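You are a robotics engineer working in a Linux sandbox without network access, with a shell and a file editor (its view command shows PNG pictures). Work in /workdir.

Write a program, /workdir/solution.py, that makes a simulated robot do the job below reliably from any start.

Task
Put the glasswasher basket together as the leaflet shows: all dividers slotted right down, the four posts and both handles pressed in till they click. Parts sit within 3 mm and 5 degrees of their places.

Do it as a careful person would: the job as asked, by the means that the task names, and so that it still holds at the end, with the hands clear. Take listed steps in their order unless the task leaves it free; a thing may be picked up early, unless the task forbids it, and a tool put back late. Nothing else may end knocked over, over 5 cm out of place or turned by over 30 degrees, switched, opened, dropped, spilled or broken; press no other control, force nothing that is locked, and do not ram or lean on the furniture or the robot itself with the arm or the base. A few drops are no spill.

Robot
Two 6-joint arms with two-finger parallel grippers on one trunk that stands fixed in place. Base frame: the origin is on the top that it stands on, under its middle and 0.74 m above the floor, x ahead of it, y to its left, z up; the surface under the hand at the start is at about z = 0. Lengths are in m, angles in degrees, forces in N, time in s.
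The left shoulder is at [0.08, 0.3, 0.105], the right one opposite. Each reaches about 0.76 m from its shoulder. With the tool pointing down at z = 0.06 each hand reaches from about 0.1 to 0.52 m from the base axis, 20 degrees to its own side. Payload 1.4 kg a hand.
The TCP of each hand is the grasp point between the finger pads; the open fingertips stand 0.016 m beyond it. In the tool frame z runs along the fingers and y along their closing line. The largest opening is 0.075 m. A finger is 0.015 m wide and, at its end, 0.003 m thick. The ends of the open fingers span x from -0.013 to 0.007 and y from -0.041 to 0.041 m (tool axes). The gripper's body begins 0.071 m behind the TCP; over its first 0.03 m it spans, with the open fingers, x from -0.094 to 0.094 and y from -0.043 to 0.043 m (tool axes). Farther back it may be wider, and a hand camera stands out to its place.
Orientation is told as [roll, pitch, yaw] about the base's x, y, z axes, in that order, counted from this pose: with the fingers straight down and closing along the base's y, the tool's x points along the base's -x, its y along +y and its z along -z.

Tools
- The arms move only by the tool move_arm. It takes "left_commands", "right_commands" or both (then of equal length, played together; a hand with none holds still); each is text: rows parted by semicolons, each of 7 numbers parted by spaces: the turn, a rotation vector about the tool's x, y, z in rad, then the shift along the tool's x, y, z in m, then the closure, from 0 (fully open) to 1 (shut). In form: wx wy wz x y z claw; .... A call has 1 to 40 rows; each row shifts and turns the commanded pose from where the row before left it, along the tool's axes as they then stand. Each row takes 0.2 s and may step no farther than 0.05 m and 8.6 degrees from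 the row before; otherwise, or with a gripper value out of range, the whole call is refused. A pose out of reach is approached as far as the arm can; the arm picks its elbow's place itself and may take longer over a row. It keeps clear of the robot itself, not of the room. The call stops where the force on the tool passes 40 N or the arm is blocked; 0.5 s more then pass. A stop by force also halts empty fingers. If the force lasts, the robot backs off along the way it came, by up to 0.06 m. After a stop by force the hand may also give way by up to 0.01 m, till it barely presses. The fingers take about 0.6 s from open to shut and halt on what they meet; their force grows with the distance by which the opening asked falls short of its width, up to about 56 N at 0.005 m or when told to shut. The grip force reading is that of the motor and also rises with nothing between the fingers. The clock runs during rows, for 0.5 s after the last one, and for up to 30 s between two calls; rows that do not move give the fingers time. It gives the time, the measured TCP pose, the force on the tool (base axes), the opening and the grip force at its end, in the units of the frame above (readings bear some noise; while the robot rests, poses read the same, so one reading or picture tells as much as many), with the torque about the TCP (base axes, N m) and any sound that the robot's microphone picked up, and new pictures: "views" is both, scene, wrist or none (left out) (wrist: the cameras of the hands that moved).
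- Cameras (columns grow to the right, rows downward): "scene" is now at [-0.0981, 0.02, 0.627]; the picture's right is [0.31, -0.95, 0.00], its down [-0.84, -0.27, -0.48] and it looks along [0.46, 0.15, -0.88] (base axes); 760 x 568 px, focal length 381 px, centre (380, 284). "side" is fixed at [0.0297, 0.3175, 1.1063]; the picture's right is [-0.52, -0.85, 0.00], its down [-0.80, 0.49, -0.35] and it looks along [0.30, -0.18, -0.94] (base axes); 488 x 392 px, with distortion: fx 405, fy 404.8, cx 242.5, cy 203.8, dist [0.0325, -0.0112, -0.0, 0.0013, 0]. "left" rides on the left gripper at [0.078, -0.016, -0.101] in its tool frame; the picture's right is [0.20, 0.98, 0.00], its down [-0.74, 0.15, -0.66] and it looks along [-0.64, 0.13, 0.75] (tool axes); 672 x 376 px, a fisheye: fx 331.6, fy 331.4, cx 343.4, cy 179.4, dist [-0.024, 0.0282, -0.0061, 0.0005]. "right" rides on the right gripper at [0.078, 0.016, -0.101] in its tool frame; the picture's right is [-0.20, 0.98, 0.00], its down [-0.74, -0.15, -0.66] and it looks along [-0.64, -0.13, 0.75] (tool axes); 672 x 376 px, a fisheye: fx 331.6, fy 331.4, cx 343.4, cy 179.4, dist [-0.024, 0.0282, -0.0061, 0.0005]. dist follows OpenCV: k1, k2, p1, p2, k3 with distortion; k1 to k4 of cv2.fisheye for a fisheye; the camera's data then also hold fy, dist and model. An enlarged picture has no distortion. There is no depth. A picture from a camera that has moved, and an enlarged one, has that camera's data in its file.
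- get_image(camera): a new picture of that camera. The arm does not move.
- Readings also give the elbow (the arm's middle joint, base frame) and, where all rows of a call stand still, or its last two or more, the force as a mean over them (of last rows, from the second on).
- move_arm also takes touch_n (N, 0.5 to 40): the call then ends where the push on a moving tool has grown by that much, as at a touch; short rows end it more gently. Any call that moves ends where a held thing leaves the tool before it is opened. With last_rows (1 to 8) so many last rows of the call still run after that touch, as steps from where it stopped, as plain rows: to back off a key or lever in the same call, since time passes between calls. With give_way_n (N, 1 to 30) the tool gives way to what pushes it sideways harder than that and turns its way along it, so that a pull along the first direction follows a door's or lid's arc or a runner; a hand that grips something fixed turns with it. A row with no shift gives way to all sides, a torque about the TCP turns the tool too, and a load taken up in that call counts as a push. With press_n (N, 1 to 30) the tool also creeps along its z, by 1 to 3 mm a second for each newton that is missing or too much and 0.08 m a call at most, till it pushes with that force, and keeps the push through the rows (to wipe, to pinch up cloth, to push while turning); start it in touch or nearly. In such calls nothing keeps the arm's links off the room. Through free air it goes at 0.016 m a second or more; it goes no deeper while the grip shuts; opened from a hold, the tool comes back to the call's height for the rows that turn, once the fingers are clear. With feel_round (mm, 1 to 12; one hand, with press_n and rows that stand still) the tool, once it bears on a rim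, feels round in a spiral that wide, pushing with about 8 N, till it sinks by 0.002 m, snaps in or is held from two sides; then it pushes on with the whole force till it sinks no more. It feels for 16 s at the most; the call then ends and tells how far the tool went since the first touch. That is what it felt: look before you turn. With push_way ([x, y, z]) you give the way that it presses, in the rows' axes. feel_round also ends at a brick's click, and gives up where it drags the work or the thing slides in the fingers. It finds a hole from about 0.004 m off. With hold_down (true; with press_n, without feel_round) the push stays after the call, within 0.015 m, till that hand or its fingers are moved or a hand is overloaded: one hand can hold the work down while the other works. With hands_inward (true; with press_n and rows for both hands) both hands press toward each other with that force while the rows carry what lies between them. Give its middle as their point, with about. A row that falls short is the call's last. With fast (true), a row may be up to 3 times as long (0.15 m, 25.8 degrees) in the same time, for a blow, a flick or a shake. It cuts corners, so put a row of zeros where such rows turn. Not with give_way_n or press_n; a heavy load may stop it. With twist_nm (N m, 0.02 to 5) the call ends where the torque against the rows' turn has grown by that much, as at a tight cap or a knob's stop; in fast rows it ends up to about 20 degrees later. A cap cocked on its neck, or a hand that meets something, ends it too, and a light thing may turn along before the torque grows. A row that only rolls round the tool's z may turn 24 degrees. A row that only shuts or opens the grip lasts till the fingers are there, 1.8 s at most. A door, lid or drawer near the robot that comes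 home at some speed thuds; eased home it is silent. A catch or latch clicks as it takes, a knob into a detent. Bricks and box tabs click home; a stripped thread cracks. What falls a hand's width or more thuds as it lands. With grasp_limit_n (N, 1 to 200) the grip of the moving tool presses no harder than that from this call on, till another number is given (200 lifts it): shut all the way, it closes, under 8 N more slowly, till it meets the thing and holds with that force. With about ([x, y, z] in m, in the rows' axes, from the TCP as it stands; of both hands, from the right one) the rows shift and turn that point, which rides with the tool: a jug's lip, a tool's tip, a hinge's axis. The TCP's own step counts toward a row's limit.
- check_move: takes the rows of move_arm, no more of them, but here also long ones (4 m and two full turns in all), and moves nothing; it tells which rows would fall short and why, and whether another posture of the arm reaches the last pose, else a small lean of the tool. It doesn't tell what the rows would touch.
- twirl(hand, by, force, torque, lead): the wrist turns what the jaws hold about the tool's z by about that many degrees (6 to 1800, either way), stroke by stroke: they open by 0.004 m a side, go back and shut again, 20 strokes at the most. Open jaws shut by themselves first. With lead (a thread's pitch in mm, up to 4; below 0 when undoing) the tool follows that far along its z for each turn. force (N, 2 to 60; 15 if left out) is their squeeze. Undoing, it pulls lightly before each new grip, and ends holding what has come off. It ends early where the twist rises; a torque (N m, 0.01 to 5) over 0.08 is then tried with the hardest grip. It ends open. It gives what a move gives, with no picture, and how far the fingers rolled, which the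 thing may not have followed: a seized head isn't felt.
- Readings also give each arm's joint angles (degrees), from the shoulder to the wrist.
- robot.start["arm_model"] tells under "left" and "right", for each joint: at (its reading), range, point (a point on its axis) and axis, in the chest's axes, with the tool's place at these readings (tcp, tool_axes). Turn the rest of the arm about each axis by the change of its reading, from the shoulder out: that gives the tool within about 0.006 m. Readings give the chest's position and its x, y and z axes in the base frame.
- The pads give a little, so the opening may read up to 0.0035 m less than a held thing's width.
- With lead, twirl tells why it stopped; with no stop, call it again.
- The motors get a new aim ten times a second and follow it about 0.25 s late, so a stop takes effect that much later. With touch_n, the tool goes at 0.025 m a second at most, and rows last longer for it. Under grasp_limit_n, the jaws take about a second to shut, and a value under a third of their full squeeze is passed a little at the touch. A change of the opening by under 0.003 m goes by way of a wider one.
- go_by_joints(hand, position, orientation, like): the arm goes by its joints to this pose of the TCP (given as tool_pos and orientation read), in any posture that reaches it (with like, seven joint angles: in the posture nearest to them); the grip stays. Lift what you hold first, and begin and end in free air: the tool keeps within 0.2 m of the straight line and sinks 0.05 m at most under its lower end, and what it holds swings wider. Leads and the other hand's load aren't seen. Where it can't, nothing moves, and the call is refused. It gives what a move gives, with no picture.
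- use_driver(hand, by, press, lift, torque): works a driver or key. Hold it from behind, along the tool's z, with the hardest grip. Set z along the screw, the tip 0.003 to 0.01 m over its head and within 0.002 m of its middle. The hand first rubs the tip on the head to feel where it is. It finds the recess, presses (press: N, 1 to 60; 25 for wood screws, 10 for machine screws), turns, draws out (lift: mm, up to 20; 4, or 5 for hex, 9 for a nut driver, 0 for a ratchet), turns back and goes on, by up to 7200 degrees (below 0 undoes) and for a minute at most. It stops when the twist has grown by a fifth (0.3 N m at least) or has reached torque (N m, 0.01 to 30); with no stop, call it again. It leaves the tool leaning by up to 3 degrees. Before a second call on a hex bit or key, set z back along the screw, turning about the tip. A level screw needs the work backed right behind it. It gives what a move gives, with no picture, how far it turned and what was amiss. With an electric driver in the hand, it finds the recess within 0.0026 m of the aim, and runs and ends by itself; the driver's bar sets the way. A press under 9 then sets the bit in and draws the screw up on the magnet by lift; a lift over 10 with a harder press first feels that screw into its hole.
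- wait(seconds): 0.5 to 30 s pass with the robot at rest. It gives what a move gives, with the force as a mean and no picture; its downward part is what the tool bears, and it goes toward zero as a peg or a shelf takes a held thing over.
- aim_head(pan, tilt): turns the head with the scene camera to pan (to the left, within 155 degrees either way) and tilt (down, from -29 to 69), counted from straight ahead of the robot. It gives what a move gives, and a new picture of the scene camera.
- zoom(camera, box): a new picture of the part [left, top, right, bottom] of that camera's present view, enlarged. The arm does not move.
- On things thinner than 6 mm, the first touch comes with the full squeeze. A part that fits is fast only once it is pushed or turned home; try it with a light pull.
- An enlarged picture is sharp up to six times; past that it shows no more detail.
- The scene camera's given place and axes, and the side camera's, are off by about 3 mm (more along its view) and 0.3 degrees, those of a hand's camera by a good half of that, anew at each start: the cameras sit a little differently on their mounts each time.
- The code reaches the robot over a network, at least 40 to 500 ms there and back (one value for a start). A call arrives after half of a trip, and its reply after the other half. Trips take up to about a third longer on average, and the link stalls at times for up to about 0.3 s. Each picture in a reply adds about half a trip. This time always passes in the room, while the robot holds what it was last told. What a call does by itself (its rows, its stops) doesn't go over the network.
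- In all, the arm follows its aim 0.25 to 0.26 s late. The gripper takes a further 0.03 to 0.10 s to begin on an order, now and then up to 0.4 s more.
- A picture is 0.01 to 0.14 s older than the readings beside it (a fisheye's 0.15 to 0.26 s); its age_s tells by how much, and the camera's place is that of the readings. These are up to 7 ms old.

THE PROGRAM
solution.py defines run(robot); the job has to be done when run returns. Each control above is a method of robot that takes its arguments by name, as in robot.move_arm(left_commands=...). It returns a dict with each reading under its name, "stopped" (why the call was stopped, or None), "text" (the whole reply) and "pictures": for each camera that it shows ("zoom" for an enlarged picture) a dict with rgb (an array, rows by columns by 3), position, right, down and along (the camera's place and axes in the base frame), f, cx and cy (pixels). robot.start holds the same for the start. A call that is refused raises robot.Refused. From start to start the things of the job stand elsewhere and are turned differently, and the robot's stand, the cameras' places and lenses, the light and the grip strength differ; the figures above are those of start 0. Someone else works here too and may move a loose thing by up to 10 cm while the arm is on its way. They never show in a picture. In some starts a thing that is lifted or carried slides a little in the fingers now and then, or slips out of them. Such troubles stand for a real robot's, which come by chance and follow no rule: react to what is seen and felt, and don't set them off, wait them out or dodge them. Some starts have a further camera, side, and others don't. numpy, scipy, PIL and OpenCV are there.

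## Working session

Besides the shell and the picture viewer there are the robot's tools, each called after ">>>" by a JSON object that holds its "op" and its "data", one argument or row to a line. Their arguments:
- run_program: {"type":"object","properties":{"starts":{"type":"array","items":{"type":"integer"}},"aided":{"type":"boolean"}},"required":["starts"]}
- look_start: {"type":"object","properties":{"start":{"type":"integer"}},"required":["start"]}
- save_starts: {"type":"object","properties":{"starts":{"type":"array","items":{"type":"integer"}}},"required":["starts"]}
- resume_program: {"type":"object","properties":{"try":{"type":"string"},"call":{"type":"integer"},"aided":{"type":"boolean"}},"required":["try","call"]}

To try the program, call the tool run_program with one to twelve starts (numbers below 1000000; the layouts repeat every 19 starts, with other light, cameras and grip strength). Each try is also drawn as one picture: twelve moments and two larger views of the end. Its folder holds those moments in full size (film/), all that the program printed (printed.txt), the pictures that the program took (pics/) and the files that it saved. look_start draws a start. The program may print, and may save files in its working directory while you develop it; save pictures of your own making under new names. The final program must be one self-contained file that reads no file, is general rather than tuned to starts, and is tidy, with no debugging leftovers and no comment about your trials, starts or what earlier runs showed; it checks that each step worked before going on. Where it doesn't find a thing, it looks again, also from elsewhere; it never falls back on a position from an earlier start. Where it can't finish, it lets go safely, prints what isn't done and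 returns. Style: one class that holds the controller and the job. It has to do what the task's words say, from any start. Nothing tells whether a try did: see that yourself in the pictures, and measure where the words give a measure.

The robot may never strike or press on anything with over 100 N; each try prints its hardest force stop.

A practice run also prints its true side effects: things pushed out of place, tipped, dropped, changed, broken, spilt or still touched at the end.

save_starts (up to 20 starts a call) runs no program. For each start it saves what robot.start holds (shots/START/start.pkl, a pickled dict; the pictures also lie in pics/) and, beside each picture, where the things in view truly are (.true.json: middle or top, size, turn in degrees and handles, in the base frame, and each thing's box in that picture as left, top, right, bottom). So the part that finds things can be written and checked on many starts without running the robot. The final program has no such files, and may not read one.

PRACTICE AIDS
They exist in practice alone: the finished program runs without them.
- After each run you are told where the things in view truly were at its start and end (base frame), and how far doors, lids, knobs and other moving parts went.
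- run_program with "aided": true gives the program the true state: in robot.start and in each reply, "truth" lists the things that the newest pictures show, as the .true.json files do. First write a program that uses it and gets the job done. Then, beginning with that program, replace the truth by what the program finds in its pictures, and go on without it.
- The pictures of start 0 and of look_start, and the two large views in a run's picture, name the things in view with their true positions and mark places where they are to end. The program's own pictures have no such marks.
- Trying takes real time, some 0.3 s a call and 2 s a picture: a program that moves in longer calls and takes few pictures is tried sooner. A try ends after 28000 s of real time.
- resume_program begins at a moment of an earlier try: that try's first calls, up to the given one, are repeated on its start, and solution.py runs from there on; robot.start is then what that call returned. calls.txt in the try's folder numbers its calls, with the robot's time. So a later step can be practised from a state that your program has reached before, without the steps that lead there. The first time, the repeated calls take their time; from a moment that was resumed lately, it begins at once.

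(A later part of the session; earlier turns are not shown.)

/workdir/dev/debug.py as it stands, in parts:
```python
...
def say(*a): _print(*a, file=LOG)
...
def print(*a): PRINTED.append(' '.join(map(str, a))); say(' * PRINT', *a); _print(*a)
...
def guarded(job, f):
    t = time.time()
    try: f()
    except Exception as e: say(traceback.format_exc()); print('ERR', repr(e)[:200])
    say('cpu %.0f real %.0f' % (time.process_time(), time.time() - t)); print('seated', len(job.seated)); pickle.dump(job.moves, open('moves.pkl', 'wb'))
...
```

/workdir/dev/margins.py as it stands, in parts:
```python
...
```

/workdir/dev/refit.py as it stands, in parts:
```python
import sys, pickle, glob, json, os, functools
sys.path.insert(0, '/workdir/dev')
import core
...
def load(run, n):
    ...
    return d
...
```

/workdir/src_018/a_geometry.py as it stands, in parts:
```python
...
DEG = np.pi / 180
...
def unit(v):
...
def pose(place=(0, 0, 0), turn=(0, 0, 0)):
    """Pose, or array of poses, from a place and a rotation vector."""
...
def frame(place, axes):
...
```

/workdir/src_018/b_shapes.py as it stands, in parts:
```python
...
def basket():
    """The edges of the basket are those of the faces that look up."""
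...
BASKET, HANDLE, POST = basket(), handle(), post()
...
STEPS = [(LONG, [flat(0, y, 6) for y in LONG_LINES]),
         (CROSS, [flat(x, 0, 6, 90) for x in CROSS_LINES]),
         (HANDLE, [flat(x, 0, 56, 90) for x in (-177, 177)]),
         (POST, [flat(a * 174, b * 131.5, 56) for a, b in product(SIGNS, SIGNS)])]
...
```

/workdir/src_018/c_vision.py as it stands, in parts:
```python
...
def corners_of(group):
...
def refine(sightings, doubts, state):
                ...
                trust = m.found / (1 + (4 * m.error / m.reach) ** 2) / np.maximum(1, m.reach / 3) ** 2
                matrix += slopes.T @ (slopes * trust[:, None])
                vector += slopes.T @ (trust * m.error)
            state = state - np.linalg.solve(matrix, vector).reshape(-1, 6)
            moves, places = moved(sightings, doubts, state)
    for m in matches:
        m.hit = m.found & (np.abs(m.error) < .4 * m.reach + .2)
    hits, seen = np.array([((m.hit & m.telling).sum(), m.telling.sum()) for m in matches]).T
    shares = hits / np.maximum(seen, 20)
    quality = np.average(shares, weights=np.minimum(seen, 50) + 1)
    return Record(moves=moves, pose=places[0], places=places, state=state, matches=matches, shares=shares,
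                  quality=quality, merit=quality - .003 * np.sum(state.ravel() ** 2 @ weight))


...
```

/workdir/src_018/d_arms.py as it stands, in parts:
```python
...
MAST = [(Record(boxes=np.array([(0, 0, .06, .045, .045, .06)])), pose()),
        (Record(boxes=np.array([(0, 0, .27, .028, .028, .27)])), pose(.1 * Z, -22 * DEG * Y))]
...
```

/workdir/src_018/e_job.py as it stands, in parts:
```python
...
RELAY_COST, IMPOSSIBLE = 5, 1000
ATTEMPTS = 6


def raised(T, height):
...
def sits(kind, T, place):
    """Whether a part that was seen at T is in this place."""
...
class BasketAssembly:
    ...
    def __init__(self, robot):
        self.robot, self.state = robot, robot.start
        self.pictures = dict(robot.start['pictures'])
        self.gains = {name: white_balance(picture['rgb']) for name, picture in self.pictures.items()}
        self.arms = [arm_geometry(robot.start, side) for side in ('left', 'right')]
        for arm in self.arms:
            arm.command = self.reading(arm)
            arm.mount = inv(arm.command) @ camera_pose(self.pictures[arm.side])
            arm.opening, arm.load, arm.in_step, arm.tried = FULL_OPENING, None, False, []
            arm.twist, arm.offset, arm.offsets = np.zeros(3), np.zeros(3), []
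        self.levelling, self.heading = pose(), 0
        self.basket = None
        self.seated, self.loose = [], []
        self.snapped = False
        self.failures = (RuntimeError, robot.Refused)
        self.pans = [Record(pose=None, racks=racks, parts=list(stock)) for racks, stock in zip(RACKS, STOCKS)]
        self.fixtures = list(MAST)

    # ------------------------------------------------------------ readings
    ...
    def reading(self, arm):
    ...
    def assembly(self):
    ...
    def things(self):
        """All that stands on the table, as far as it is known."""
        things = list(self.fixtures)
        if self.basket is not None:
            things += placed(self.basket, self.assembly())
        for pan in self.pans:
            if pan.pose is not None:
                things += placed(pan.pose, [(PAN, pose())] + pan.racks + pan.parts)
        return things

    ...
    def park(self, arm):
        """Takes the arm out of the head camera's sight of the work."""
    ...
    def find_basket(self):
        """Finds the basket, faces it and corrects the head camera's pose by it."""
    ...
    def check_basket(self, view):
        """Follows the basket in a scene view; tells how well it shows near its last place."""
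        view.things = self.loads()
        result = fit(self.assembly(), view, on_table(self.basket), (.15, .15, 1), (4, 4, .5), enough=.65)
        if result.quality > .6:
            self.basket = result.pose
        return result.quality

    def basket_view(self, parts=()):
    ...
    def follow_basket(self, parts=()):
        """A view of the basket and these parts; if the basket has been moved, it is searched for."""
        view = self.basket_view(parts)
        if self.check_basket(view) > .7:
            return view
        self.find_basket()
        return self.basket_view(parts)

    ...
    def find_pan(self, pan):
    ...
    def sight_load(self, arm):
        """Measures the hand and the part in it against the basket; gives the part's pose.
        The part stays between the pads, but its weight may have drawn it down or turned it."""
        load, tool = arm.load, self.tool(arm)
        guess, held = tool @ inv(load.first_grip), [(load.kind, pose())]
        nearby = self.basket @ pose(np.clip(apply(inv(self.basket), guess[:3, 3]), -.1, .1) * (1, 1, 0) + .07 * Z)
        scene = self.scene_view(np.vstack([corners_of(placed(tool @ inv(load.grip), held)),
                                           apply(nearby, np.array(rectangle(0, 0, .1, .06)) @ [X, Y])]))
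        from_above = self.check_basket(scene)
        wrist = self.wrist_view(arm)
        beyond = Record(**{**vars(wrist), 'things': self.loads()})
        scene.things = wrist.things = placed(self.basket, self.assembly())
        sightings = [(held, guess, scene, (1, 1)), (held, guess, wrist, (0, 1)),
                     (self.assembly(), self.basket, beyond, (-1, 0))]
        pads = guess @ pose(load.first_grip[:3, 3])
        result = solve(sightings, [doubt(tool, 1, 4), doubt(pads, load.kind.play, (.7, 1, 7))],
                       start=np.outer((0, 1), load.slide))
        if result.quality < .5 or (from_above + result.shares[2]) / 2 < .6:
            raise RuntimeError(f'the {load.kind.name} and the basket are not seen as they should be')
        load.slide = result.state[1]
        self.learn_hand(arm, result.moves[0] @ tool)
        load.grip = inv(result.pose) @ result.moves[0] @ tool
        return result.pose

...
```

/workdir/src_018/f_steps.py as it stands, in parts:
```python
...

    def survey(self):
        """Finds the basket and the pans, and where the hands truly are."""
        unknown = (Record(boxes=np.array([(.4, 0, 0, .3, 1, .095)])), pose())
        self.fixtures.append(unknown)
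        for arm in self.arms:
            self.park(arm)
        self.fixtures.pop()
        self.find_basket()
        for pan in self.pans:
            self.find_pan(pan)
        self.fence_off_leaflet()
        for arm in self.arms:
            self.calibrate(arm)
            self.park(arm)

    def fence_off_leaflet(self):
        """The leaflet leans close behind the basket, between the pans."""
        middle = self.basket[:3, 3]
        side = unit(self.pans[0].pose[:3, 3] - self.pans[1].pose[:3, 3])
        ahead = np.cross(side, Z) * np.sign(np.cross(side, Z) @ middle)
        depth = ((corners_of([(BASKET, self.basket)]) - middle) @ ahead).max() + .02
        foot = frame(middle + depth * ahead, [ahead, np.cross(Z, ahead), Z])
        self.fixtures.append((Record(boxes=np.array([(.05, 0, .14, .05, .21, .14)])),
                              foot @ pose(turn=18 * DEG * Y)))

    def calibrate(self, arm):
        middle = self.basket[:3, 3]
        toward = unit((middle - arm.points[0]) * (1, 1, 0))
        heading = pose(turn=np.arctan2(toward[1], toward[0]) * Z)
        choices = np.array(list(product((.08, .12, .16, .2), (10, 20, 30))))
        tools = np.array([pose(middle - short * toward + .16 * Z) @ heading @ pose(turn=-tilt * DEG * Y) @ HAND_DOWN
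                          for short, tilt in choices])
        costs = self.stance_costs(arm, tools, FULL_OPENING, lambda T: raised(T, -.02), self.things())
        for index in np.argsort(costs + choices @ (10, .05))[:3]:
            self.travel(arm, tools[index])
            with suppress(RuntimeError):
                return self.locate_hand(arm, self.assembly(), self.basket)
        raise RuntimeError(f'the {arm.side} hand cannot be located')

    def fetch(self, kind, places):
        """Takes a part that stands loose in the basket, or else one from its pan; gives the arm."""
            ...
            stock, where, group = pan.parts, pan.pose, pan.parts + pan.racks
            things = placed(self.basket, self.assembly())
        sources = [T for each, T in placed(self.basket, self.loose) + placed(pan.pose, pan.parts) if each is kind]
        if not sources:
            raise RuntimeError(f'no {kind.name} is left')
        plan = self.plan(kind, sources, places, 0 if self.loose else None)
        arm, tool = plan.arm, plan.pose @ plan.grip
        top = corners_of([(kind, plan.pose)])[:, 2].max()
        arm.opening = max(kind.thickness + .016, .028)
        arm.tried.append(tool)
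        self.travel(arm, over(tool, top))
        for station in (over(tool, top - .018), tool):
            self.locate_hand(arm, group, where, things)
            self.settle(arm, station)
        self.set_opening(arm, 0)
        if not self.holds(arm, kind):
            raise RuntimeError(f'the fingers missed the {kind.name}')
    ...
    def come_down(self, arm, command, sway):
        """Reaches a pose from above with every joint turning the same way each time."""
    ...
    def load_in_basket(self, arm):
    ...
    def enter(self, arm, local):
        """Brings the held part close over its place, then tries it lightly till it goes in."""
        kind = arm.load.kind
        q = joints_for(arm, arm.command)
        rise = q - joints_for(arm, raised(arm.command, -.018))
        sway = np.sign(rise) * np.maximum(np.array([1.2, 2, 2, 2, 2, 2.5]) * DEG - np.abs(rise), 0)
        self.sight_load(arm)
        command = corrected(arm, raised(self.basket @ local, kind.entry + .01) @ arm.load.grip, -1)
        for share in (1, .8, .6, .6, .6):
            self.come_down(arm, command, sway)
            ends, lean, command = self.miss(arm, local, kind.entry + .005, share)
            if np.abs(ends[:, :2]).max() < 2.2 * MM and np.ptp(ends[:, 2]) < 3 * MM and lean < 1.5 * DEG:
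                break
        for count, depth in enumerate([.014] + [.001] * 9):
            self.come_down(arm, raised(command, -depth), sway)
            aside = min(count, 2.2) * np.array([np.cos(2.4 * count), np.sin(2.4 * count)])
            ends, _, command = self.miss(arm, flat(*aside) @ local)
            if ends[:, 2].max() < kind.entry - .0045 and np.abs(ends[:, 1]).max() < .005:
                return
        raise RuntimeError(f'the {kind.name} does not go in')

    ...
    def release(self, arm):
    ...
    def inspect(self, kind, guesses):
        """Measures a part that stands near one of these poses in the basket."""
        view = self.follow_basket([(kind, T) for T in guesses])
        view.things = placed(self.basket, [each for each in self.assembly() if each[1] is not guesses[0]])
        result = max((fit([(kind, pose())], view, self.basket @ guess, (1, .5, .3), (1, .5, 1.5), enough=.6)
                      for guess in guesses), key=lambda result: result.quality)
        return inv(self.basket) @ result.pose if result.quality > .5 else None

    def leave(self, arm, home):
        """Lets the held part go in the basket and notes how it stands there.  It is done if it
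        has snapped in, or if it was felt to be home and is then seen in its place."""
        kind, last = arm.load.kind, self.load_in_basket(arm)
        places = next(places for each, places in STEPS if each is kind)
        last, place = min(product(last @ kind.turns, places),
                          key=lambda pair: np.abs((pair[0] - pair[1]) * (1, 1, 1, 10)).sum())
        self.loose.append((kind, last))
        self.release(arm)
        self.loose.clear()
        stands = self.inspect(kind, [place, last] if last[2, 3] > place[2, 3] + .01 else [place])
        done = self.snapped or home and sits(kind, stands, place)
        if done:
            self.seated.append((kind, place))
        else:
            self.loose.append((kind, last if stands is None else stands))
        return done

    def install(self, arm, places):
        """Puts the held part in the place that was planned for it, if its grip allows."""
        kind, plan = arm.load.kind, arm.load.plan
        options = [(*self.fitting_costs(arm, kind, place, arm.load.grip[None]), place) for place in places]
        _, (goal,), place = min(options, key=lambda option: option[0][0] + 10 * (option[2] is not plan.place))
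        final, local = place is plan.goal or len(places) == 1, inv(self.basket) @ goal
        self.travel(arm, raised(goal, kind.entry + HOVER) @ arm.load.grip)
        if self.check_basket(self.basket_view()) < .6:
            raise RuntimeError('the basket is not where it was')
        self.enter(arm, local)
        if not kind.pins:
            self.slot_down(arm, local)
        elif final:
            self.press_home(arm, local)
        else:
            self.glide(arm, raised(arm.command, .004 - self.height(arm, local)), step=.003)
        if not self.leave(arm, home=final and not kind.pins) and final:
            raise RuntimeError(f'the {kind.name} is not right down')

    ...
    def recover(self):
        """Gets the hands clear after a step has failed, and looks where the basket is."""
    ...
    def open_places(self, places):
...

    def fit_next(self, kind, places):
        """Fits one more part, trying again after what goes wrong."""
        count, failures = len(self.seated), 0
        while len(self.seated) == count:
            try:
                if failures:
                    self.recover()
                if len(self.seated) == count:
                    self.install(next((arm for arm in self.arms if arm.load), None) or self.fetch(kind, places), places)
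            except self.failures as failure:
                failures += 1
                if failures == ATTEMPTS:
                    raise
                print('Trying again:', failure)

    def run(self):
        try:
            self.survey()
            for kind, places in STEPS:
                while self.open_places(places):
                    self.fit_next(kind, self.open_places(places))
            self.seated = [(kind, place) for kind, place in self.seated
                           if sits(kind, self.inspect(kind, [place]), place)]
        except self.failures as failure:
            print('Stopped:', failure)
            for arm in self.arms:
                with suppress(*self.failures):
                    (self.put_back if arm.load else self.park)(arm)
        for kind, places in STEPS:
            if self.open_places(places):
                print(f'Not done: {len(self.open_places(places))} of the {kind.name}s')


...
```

View /tmp/m.png

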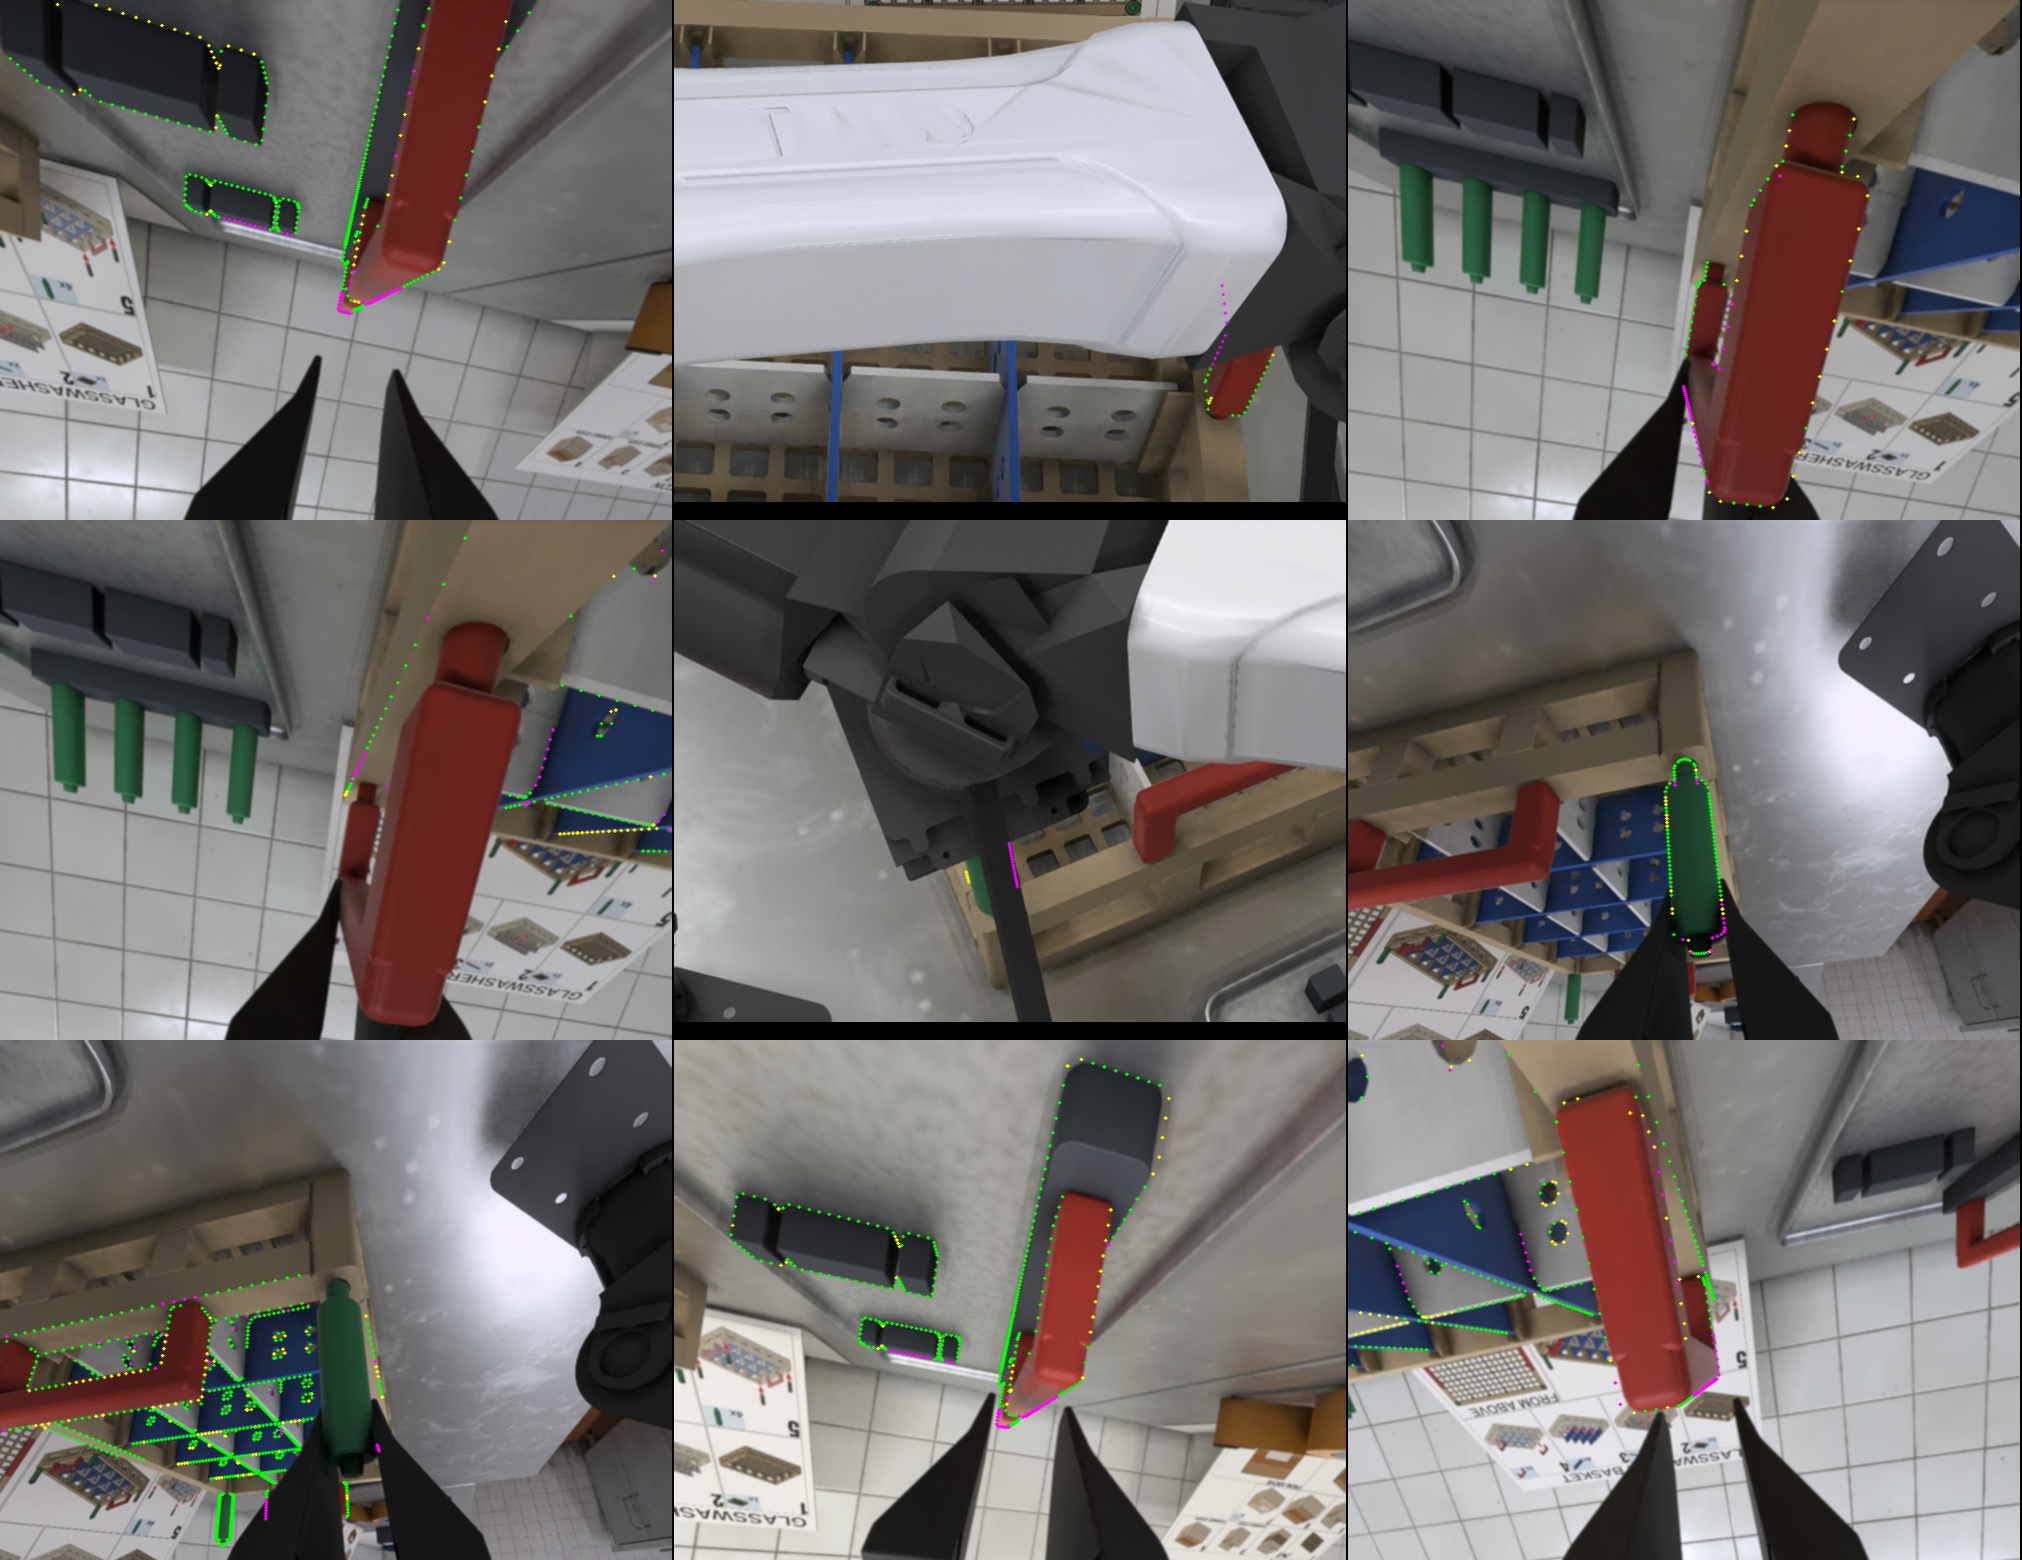

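```bash
cd /workdir; python3 - <<'E'
import sys; sys.path.insert(0,'/workdir/dev'); from ed import sub
sub('src/c_vision.py',
"""    shares = hits / np.maximum(seen, 20)
    quality = np.average(shares, weights=np.minimum(seen, 50) + 1)
    return Record(moves=moves, pose=places[0], places=places, state=state, matches=matches, shares=shares,
                  quality=quality, merit=quality - .003 * np.sum(state.ravel() ** 2 @ weight))
""","""    shares, evidence = hits / np.maximum(seen, 20), np.minimum(seen, 50) + 1
    quality = np.average(shares, weights=evidence)
    return Record(moves=moves, pose=places[0], places=places, state=state, matches=matches, shares=shares,
                  evidence=evidence, quality=quality, merit=quality - .003 * np.sum(state.ravel() ** 2 @ weight))
""")
sub('src/e_job.py',
'''"""Follows the basket in a scene view; tells how well it shows near its last place."""''', '''"""Follows the basket in a scene view; gives its fit near its last place."""''',
"            self.basket = result.pose\n        return result.quality\n", "            self.basket = result.pose\n        return result\n",
"if self.check_basket(view) > .7:", "if self.check_basket(view).quality > .7:",
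"""        if result.quality < .5 or (from_above + result.shares[2]) / 2 < .6:
""","""        in_place = np.average([from_above.quality, result.shares[2]], weights=[*from_above.evidence, result.evidence[2]])
        if result.quality < .5 or in_place < self.least_fit:
""",
"        self.basket = None\n", "        self.basket, self.least_fit = None, BASKET_FIT\n",
"ATTEMPTS = 6\n", "BASKET_FIT, CONFIRMED_FIT = .6, .45  # a worse fit means that the basket has been moved\nATTEMPTS = 6\n")
sub('src/f_steps.py',
"if self.check_basket(self.basket_view()) < .6:", "if self.check_basket(self.basket_view()).quality < self.least_fit:",
"            self.park(arm)\n        self.follow_basket()\n", "            self.park(arm)\n        self.follow_basket()\n        self.least_fit = CONFIRMED_FIT\n",
"        count, failures = len(self.seated), 0\n", "        count, failures, self.least_fit = len(self.seated), 0, BASKET_FIT\n",
"arm.opening = max(kind.thickness + .016, .028)", "arm.opening = min(kind.thickness + .024, .036)",
"""        for count, depth in enumerate([.014] + [.001] * 9):
            self.come_down(arm, raised(command, -depth), sway)
""","""        depth = .014
        for count in range(10):
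            self.come_down(arm, raised(command, -depth), sway)
            depth = .001 if (self.reading(arm) - arm.command)[2, 3] > .005 else .003
""")
E
./build.sh; ls shots | tr '\n' ' '; python3 - <<'E'
import cv2,numpy as np,glob,json
ims=[]
for s in sorted(glob.glob('/workdir/shots/*'),key=lambda p:int(p.split('/')[-1]))[:19:2]:
    f=glob.glob(s+'/pics/*scene.png')[0]; im=cv2.imread(f)
    t=json.load(open(f.replace('.png','.true.json'))); t=t.get('things',t) if isinstance(t,dict) else t
    l=next((x for x in t if 'leaflet' in x['name']),None)
    if l is None: continue
    k=next(k for k in l if 'box' in k); b=[max(0,int(v)) for v in l[k]]
    ims.append(cv2.resize(im[b[1]:b[3],b[0]:b[2]],(500,360),interpolation=cv2.INTER_CUBIC))
ims=ims[:9]; ims+=[0*ims[0]]*(-len(ims)%3)
cv2.imwrite('/tmp/m.png',np.vstack([np.hstack(ims[i:i+3]) for i in range(0,len(ims),3)]))
E
```

```text
0 1 10 11 12 13 14 15 16 17 18 19 2 20 21 22 26 28 3 30 35 38 4 47 5 54 57 6 66 7 73 8 9 
```

View /tmp/m.png

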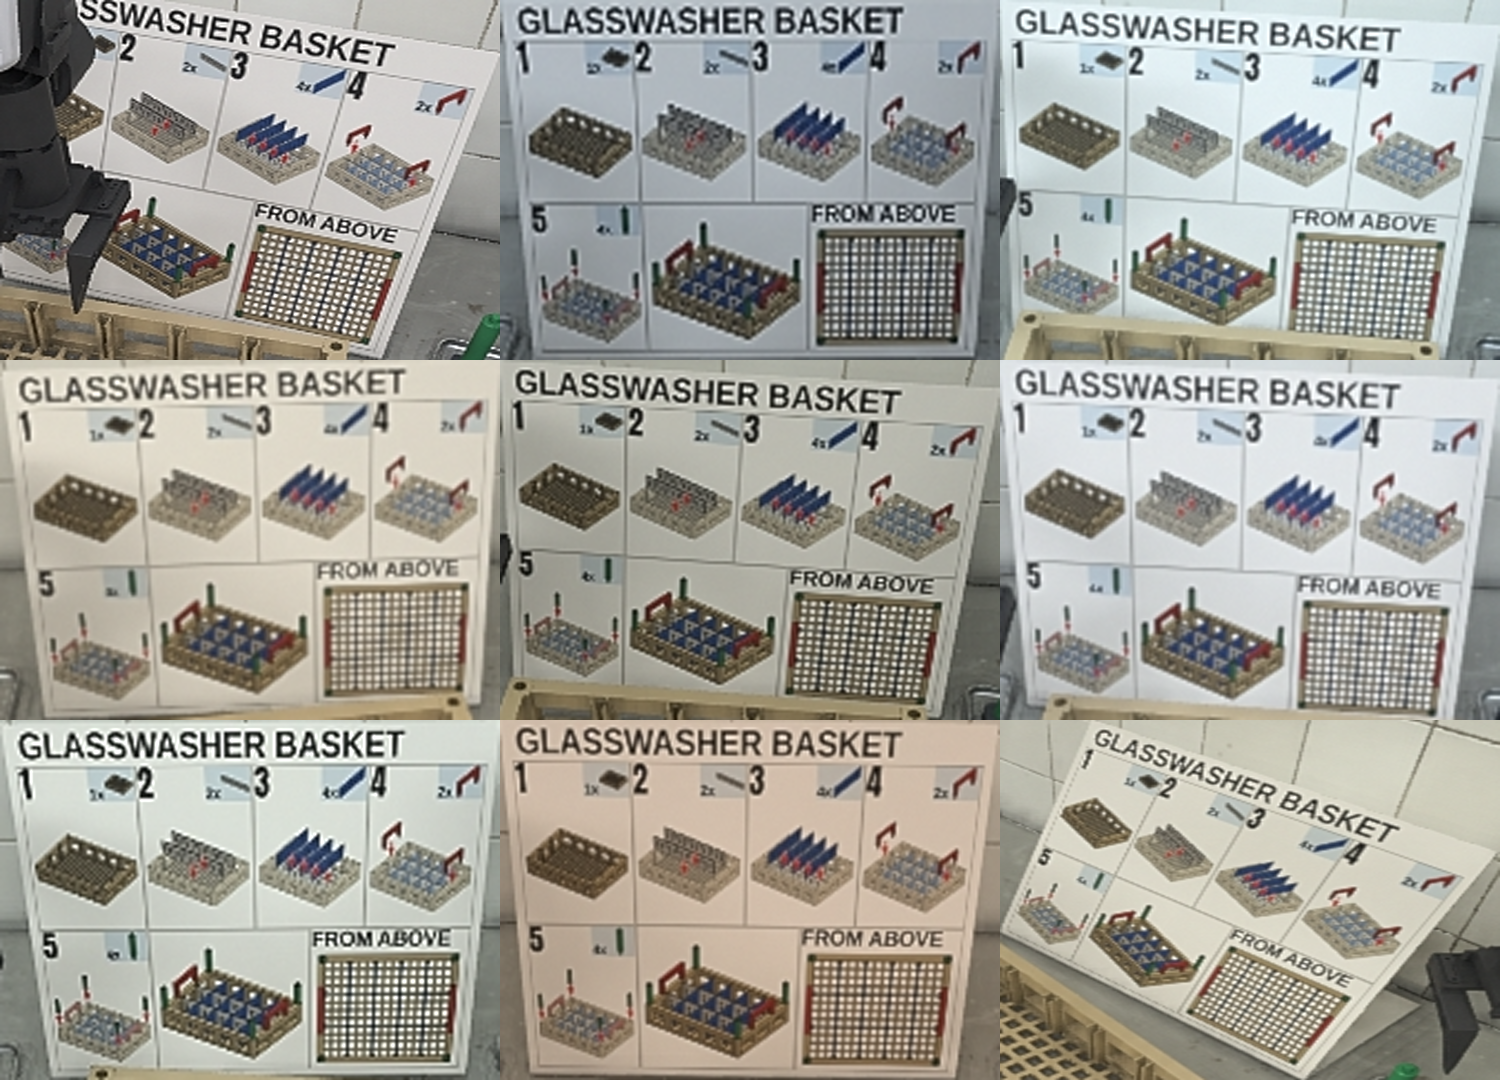

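```bash
cd /workdir; python3 - <<'E'
import sys; sys.path.insert(0,'/workdir/dev'); from ed import sub
sub('src/e_job.py', "ATTEMPTS = 6", "ATTEMPTS = 8",
"self.failures = (RuntimeError, robot.Refused)", "self.failures = (RuntimeError, ValueError, robot.Refused)",
"        self.fixtures = list(MAST)\n", "        self.fixtures = []\n",
"        things = list(self.fixtures)\n", "        things = MAST + self.fixtures\n")
sub('src/f_steps.py',
("    def survey(self):", "    def calibrate"),
'''    def survey(self):
        """Finds the basket and the pans, and where the hands truly are."""
        self.fixtures = [(Record(boxes=np.array([(.4, 0, 0, .3, 1, .095)])), pose())]  # room for the unseen things
        for arm in self.arms:
            self.park(arm)
        self.find_basket()
        for pan in self.pans:
            self.find_pan(pan)
        self.fixtures = [self.leaflet()]
        for arm in self.arms:
            self.calibrate(arm)
            self.park(arm)
        return True

    def leaflet(self):
        """Room for the leaflet, which leans close behind the basket, between the pans."""
        middle = self.basket[:3, 3]
        side = unit(self.pans[0].pose[:3, 3] - self.pans[1].pose[:3, 3])
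        ahead = np.cross(side, Z) * np.sign(np.cross(side, Z) @ middle)
        depth = ((corners_of([(BASKET, self.basket)]) - middle) @ ahead).max() + .02
        foot = frame(middle + depth * ahead, [ahead, np.cross(Z, ahead), Z])
        return Record(boxes=np.array([(.05, 0, .14, .05, .21, .14)])), foot @ pose(turn=18 * DEG * Y)

''',
"[each for each in self.assembly() if each[1] is not guesses[0]])", "[(BASKET, pose())] + [each for each in self.seated if each[1] is not guesses[0]])",
("        self.loose.append((kind, last))\n", "    def install"),
'''        if self.snapped:
            self.seated.append((kind, place))
            self.release(arm)
            return True
        self.loose = [(kind, last)]
        self.release(arm)
        stands = self.inspect(kind, [place, last] if last[2, 3] > place[2, 3] + .01 else [place])
        if home and sits(kind, stands, place):
            self.seated.append((kind, place))
            self.loose = []
        elif stands is not None:
            self.loose = [(kind, stands)]
        return not self.loose

''',
"        self.follow_basket()\n        self.least_fit = CONFIRMED_FIT\n", "        if self.basket is not None:\n            self.follow_basket()\n            self.least_fit = CONFIRMED_FIT\n",
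("    def fit_next(self, kind, places):", "            self.seated = [(kind, place) for"),
'''    def advance(self, kind, places, count):
        """Moves a part on toward its place, unless count parts are seated; tells if they are then."""
        if len(self.seated) < count:
            places = self.open_places(places)
            self.install(next((arm for arm in self.arms if arm.load), None) or self.fetch(kind, places), places)
        return len(self.seated) == count

    def persist(self, step, *arguments):
        """Repeats a step till it tells that it is done, getting the hands clear after each failure."""
        failed, self.least_fit = False, BASKET_FIT
        for _ in range(ATTEMPTS):
            try:
                if failed:
                    self.recover()
                failed = False
                if step(*arguments):
                    return
            except self.failures as failure:
                failed = True
                print('Setback:', failure)
        raise RuntimeError('a step keeps failing')

    def run(self):
        try:
            self.persist(self.survey)
            for kind, places in STEPS:
                for _ in places:
                    self.persist(self.advance, kind, places, len(self.seated) + 1)
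''')
E
grep -n "fixtures\|fence" dev/t2.py dev/t3.py dev/exp4.py; sed -n '/def leave/,/def seek/p' src/f_steps.py
```

```text
dev/t2.py:12:    job.fixtures.append((Record(boxes=np.array([(.05,0,.14,.05,.21,.14)])),frame(foot,[ahead,side,Z])@pose(turn=18*DEG*Y)))
dev/t3.py:31:        job.basket=M@job.basket; job.fixtures[-1]=(job.fixtures[-1][0],M@job.fixtures[-1][1])
    def leave(self, arm, home):
        """Lets the held part go in the basket and notes how it stands there.  It is done if it
        has snapped in, or if it was felt to be home and is then seen in its place."""
        kind, last = arm.load.kind, self.load_in_basket(arm)
        places = next(places for each, places in STEPS if each is kind)
        last, place = min(product(last @ kind.turns, places),
                          key=lambda pair: np.abs((pair[0] - pair[1]) * (1, 1, 1, 10)).sum())
        if self.snapped:
            self.seated.append((kind, place))
            self.release(arm)
            return True
        self.loose = [(kind, last)]
        self.release(arm)
        stands = self.inspect(kind, [place, last] if last[2, 3] > place[2, 3] + .01 else [place])
        if home and sits(kind, stands, place):
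            self.seated.append((kind, place))
            self.loose = []
        elif stands is not None:
            self.loose = [(kind, stands)]
        return not self.loose

    def install(self, arm, places):
        """Puts the held part in the place that was planned for it, if its grip allows."""
        kind, plan = arm.load.kind, arm.load.plan
        options = [(*self.fitting_costs(arm, kind, place, arm.load.grip[None]), place) for place in places]
        _, (goal,), place = min(options, key=lambda option: option[0][0] + 10 * (option[2] is not plan.place))
        final, local = place is plan.goal or len(places) == 1, inv(self.basket) @ goal
        self.travel(arm, raised(goal, kind.entry + HOVER) @ arm.load.grip)
        if self.check_basket(self.basket_view()).quality < self.least_fit:
            raise RuntimeError('the basket is not where it was')
        self.enter(arm, local)
        if not kind.pins:
            self.slot_down(arm, local)
        elif final:
            self.press_home(arm, local)
        else:
            self.glide(arm, raised(arm.command, .004 - self.height(arm, local)), step=.003)
        if not self.leave(arm, home=final and not kind.pins) and final:
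            raise RuntimeError(f'the {kind.name} is not right down')

    def seek(self, arm):
```

```bash
cd /workdir; python3 - <<'E'
import sys; sys.path.insert(0,'/workdir/dev'); from ed import sub
sub('src/f_steps.py',
('''        """Lets the held part go in the basket and notes''', "        kind, last = arm.load.kind, self.load_in_basket(arm)"),
'''        """Lets the held part go in the basket and looks how it stands there.  It is done if it has
        snapped in or was felt to be home, and is then seen to sit in its place."""
''',
("        if self.snapped:\n            self.seated.append((kind, place))", "    def install"),
'''        self.loose = [(kind, last)]
        self.release(arm)
        stands = self.inspect(kind, [place, last] if last[2, 3] > place[2, 3] + .01 else [place])
        done = self.snapped if stands is None else (home or self.snapped) and sits(kind, stands, place)
        if done:
            self.seated.append((kind, place))
        self.loose = [] if done else [(kind, last if stands is None else stands)]
        return done

''')
E
cat > dev/exp5.py <<'E'

# random faults: calls cut short, looks that fail, snaps that go unheard
class Faulty(Debug):
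    def __init__(s, robot):
        super().__init__(robot); s.rng = np.random.default_rng(int(robot.start['pictures']['scene']['rgb'].sum())); s.faults = 0
    def __getattribute__(s, n): return object.__getattribute__(s, n)
    def play(s, arm, commands, rest=2):
        commands = list(commands)
        if s.rng.random() < .028:
            super().play(arm, commands[:s.rng.integers(len(commands) + 1)], 1); arm.in_step = False
            raise RuntimeError('FAULT in ' + '<'.join(f.name for f in traceback.extract_stack()[::-1] if f.name not in ('f', 'play', 'glide', 'run', 'guarded', 'persist', 'advance') and 'solution' in f.filename))
        super().play(arm, commands, rest)
    def wrist_view(s, arm):
        if s.rng.random() < .015: raise RuntimeError('FAULT in view')
        return super().wrist_view(arm)
    def press_home(s, arm, local):
        super().press_home(arm, local)
        if s.rng.random() < .2: s.snapped = False; say(' * FAULT unheard')
    def comes_up(s, arm):
        r = super().comes_up(arm); say(' * comes_up', r, s.load_in_basket(arm)[:3, 3] * 1e3); return r
def snapshot(s): pass
Faulty.snapshot = snapshot
def run(robot):
    job = Faulty(robot); guarded(job, job.run)
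E
sed -i '/__getattribute__/d' dev/exp5.py; ./build.sh exp5; cd dev; OMP_NUM_THREADS=1 python3 t3.py same 0 2 v; python3 -m pyflakes core.py 2>&1 | head
```

```text
0 0 B(0.30,0.20,-87) H(0.38,0.56) P(0.36,-0.14) []
1 1 B(0.29,-0.01,-94) H(0.35,0.36) P(0.33,-0.35) []
failed 0 of 2
python3.13: No module named pyflakes
```

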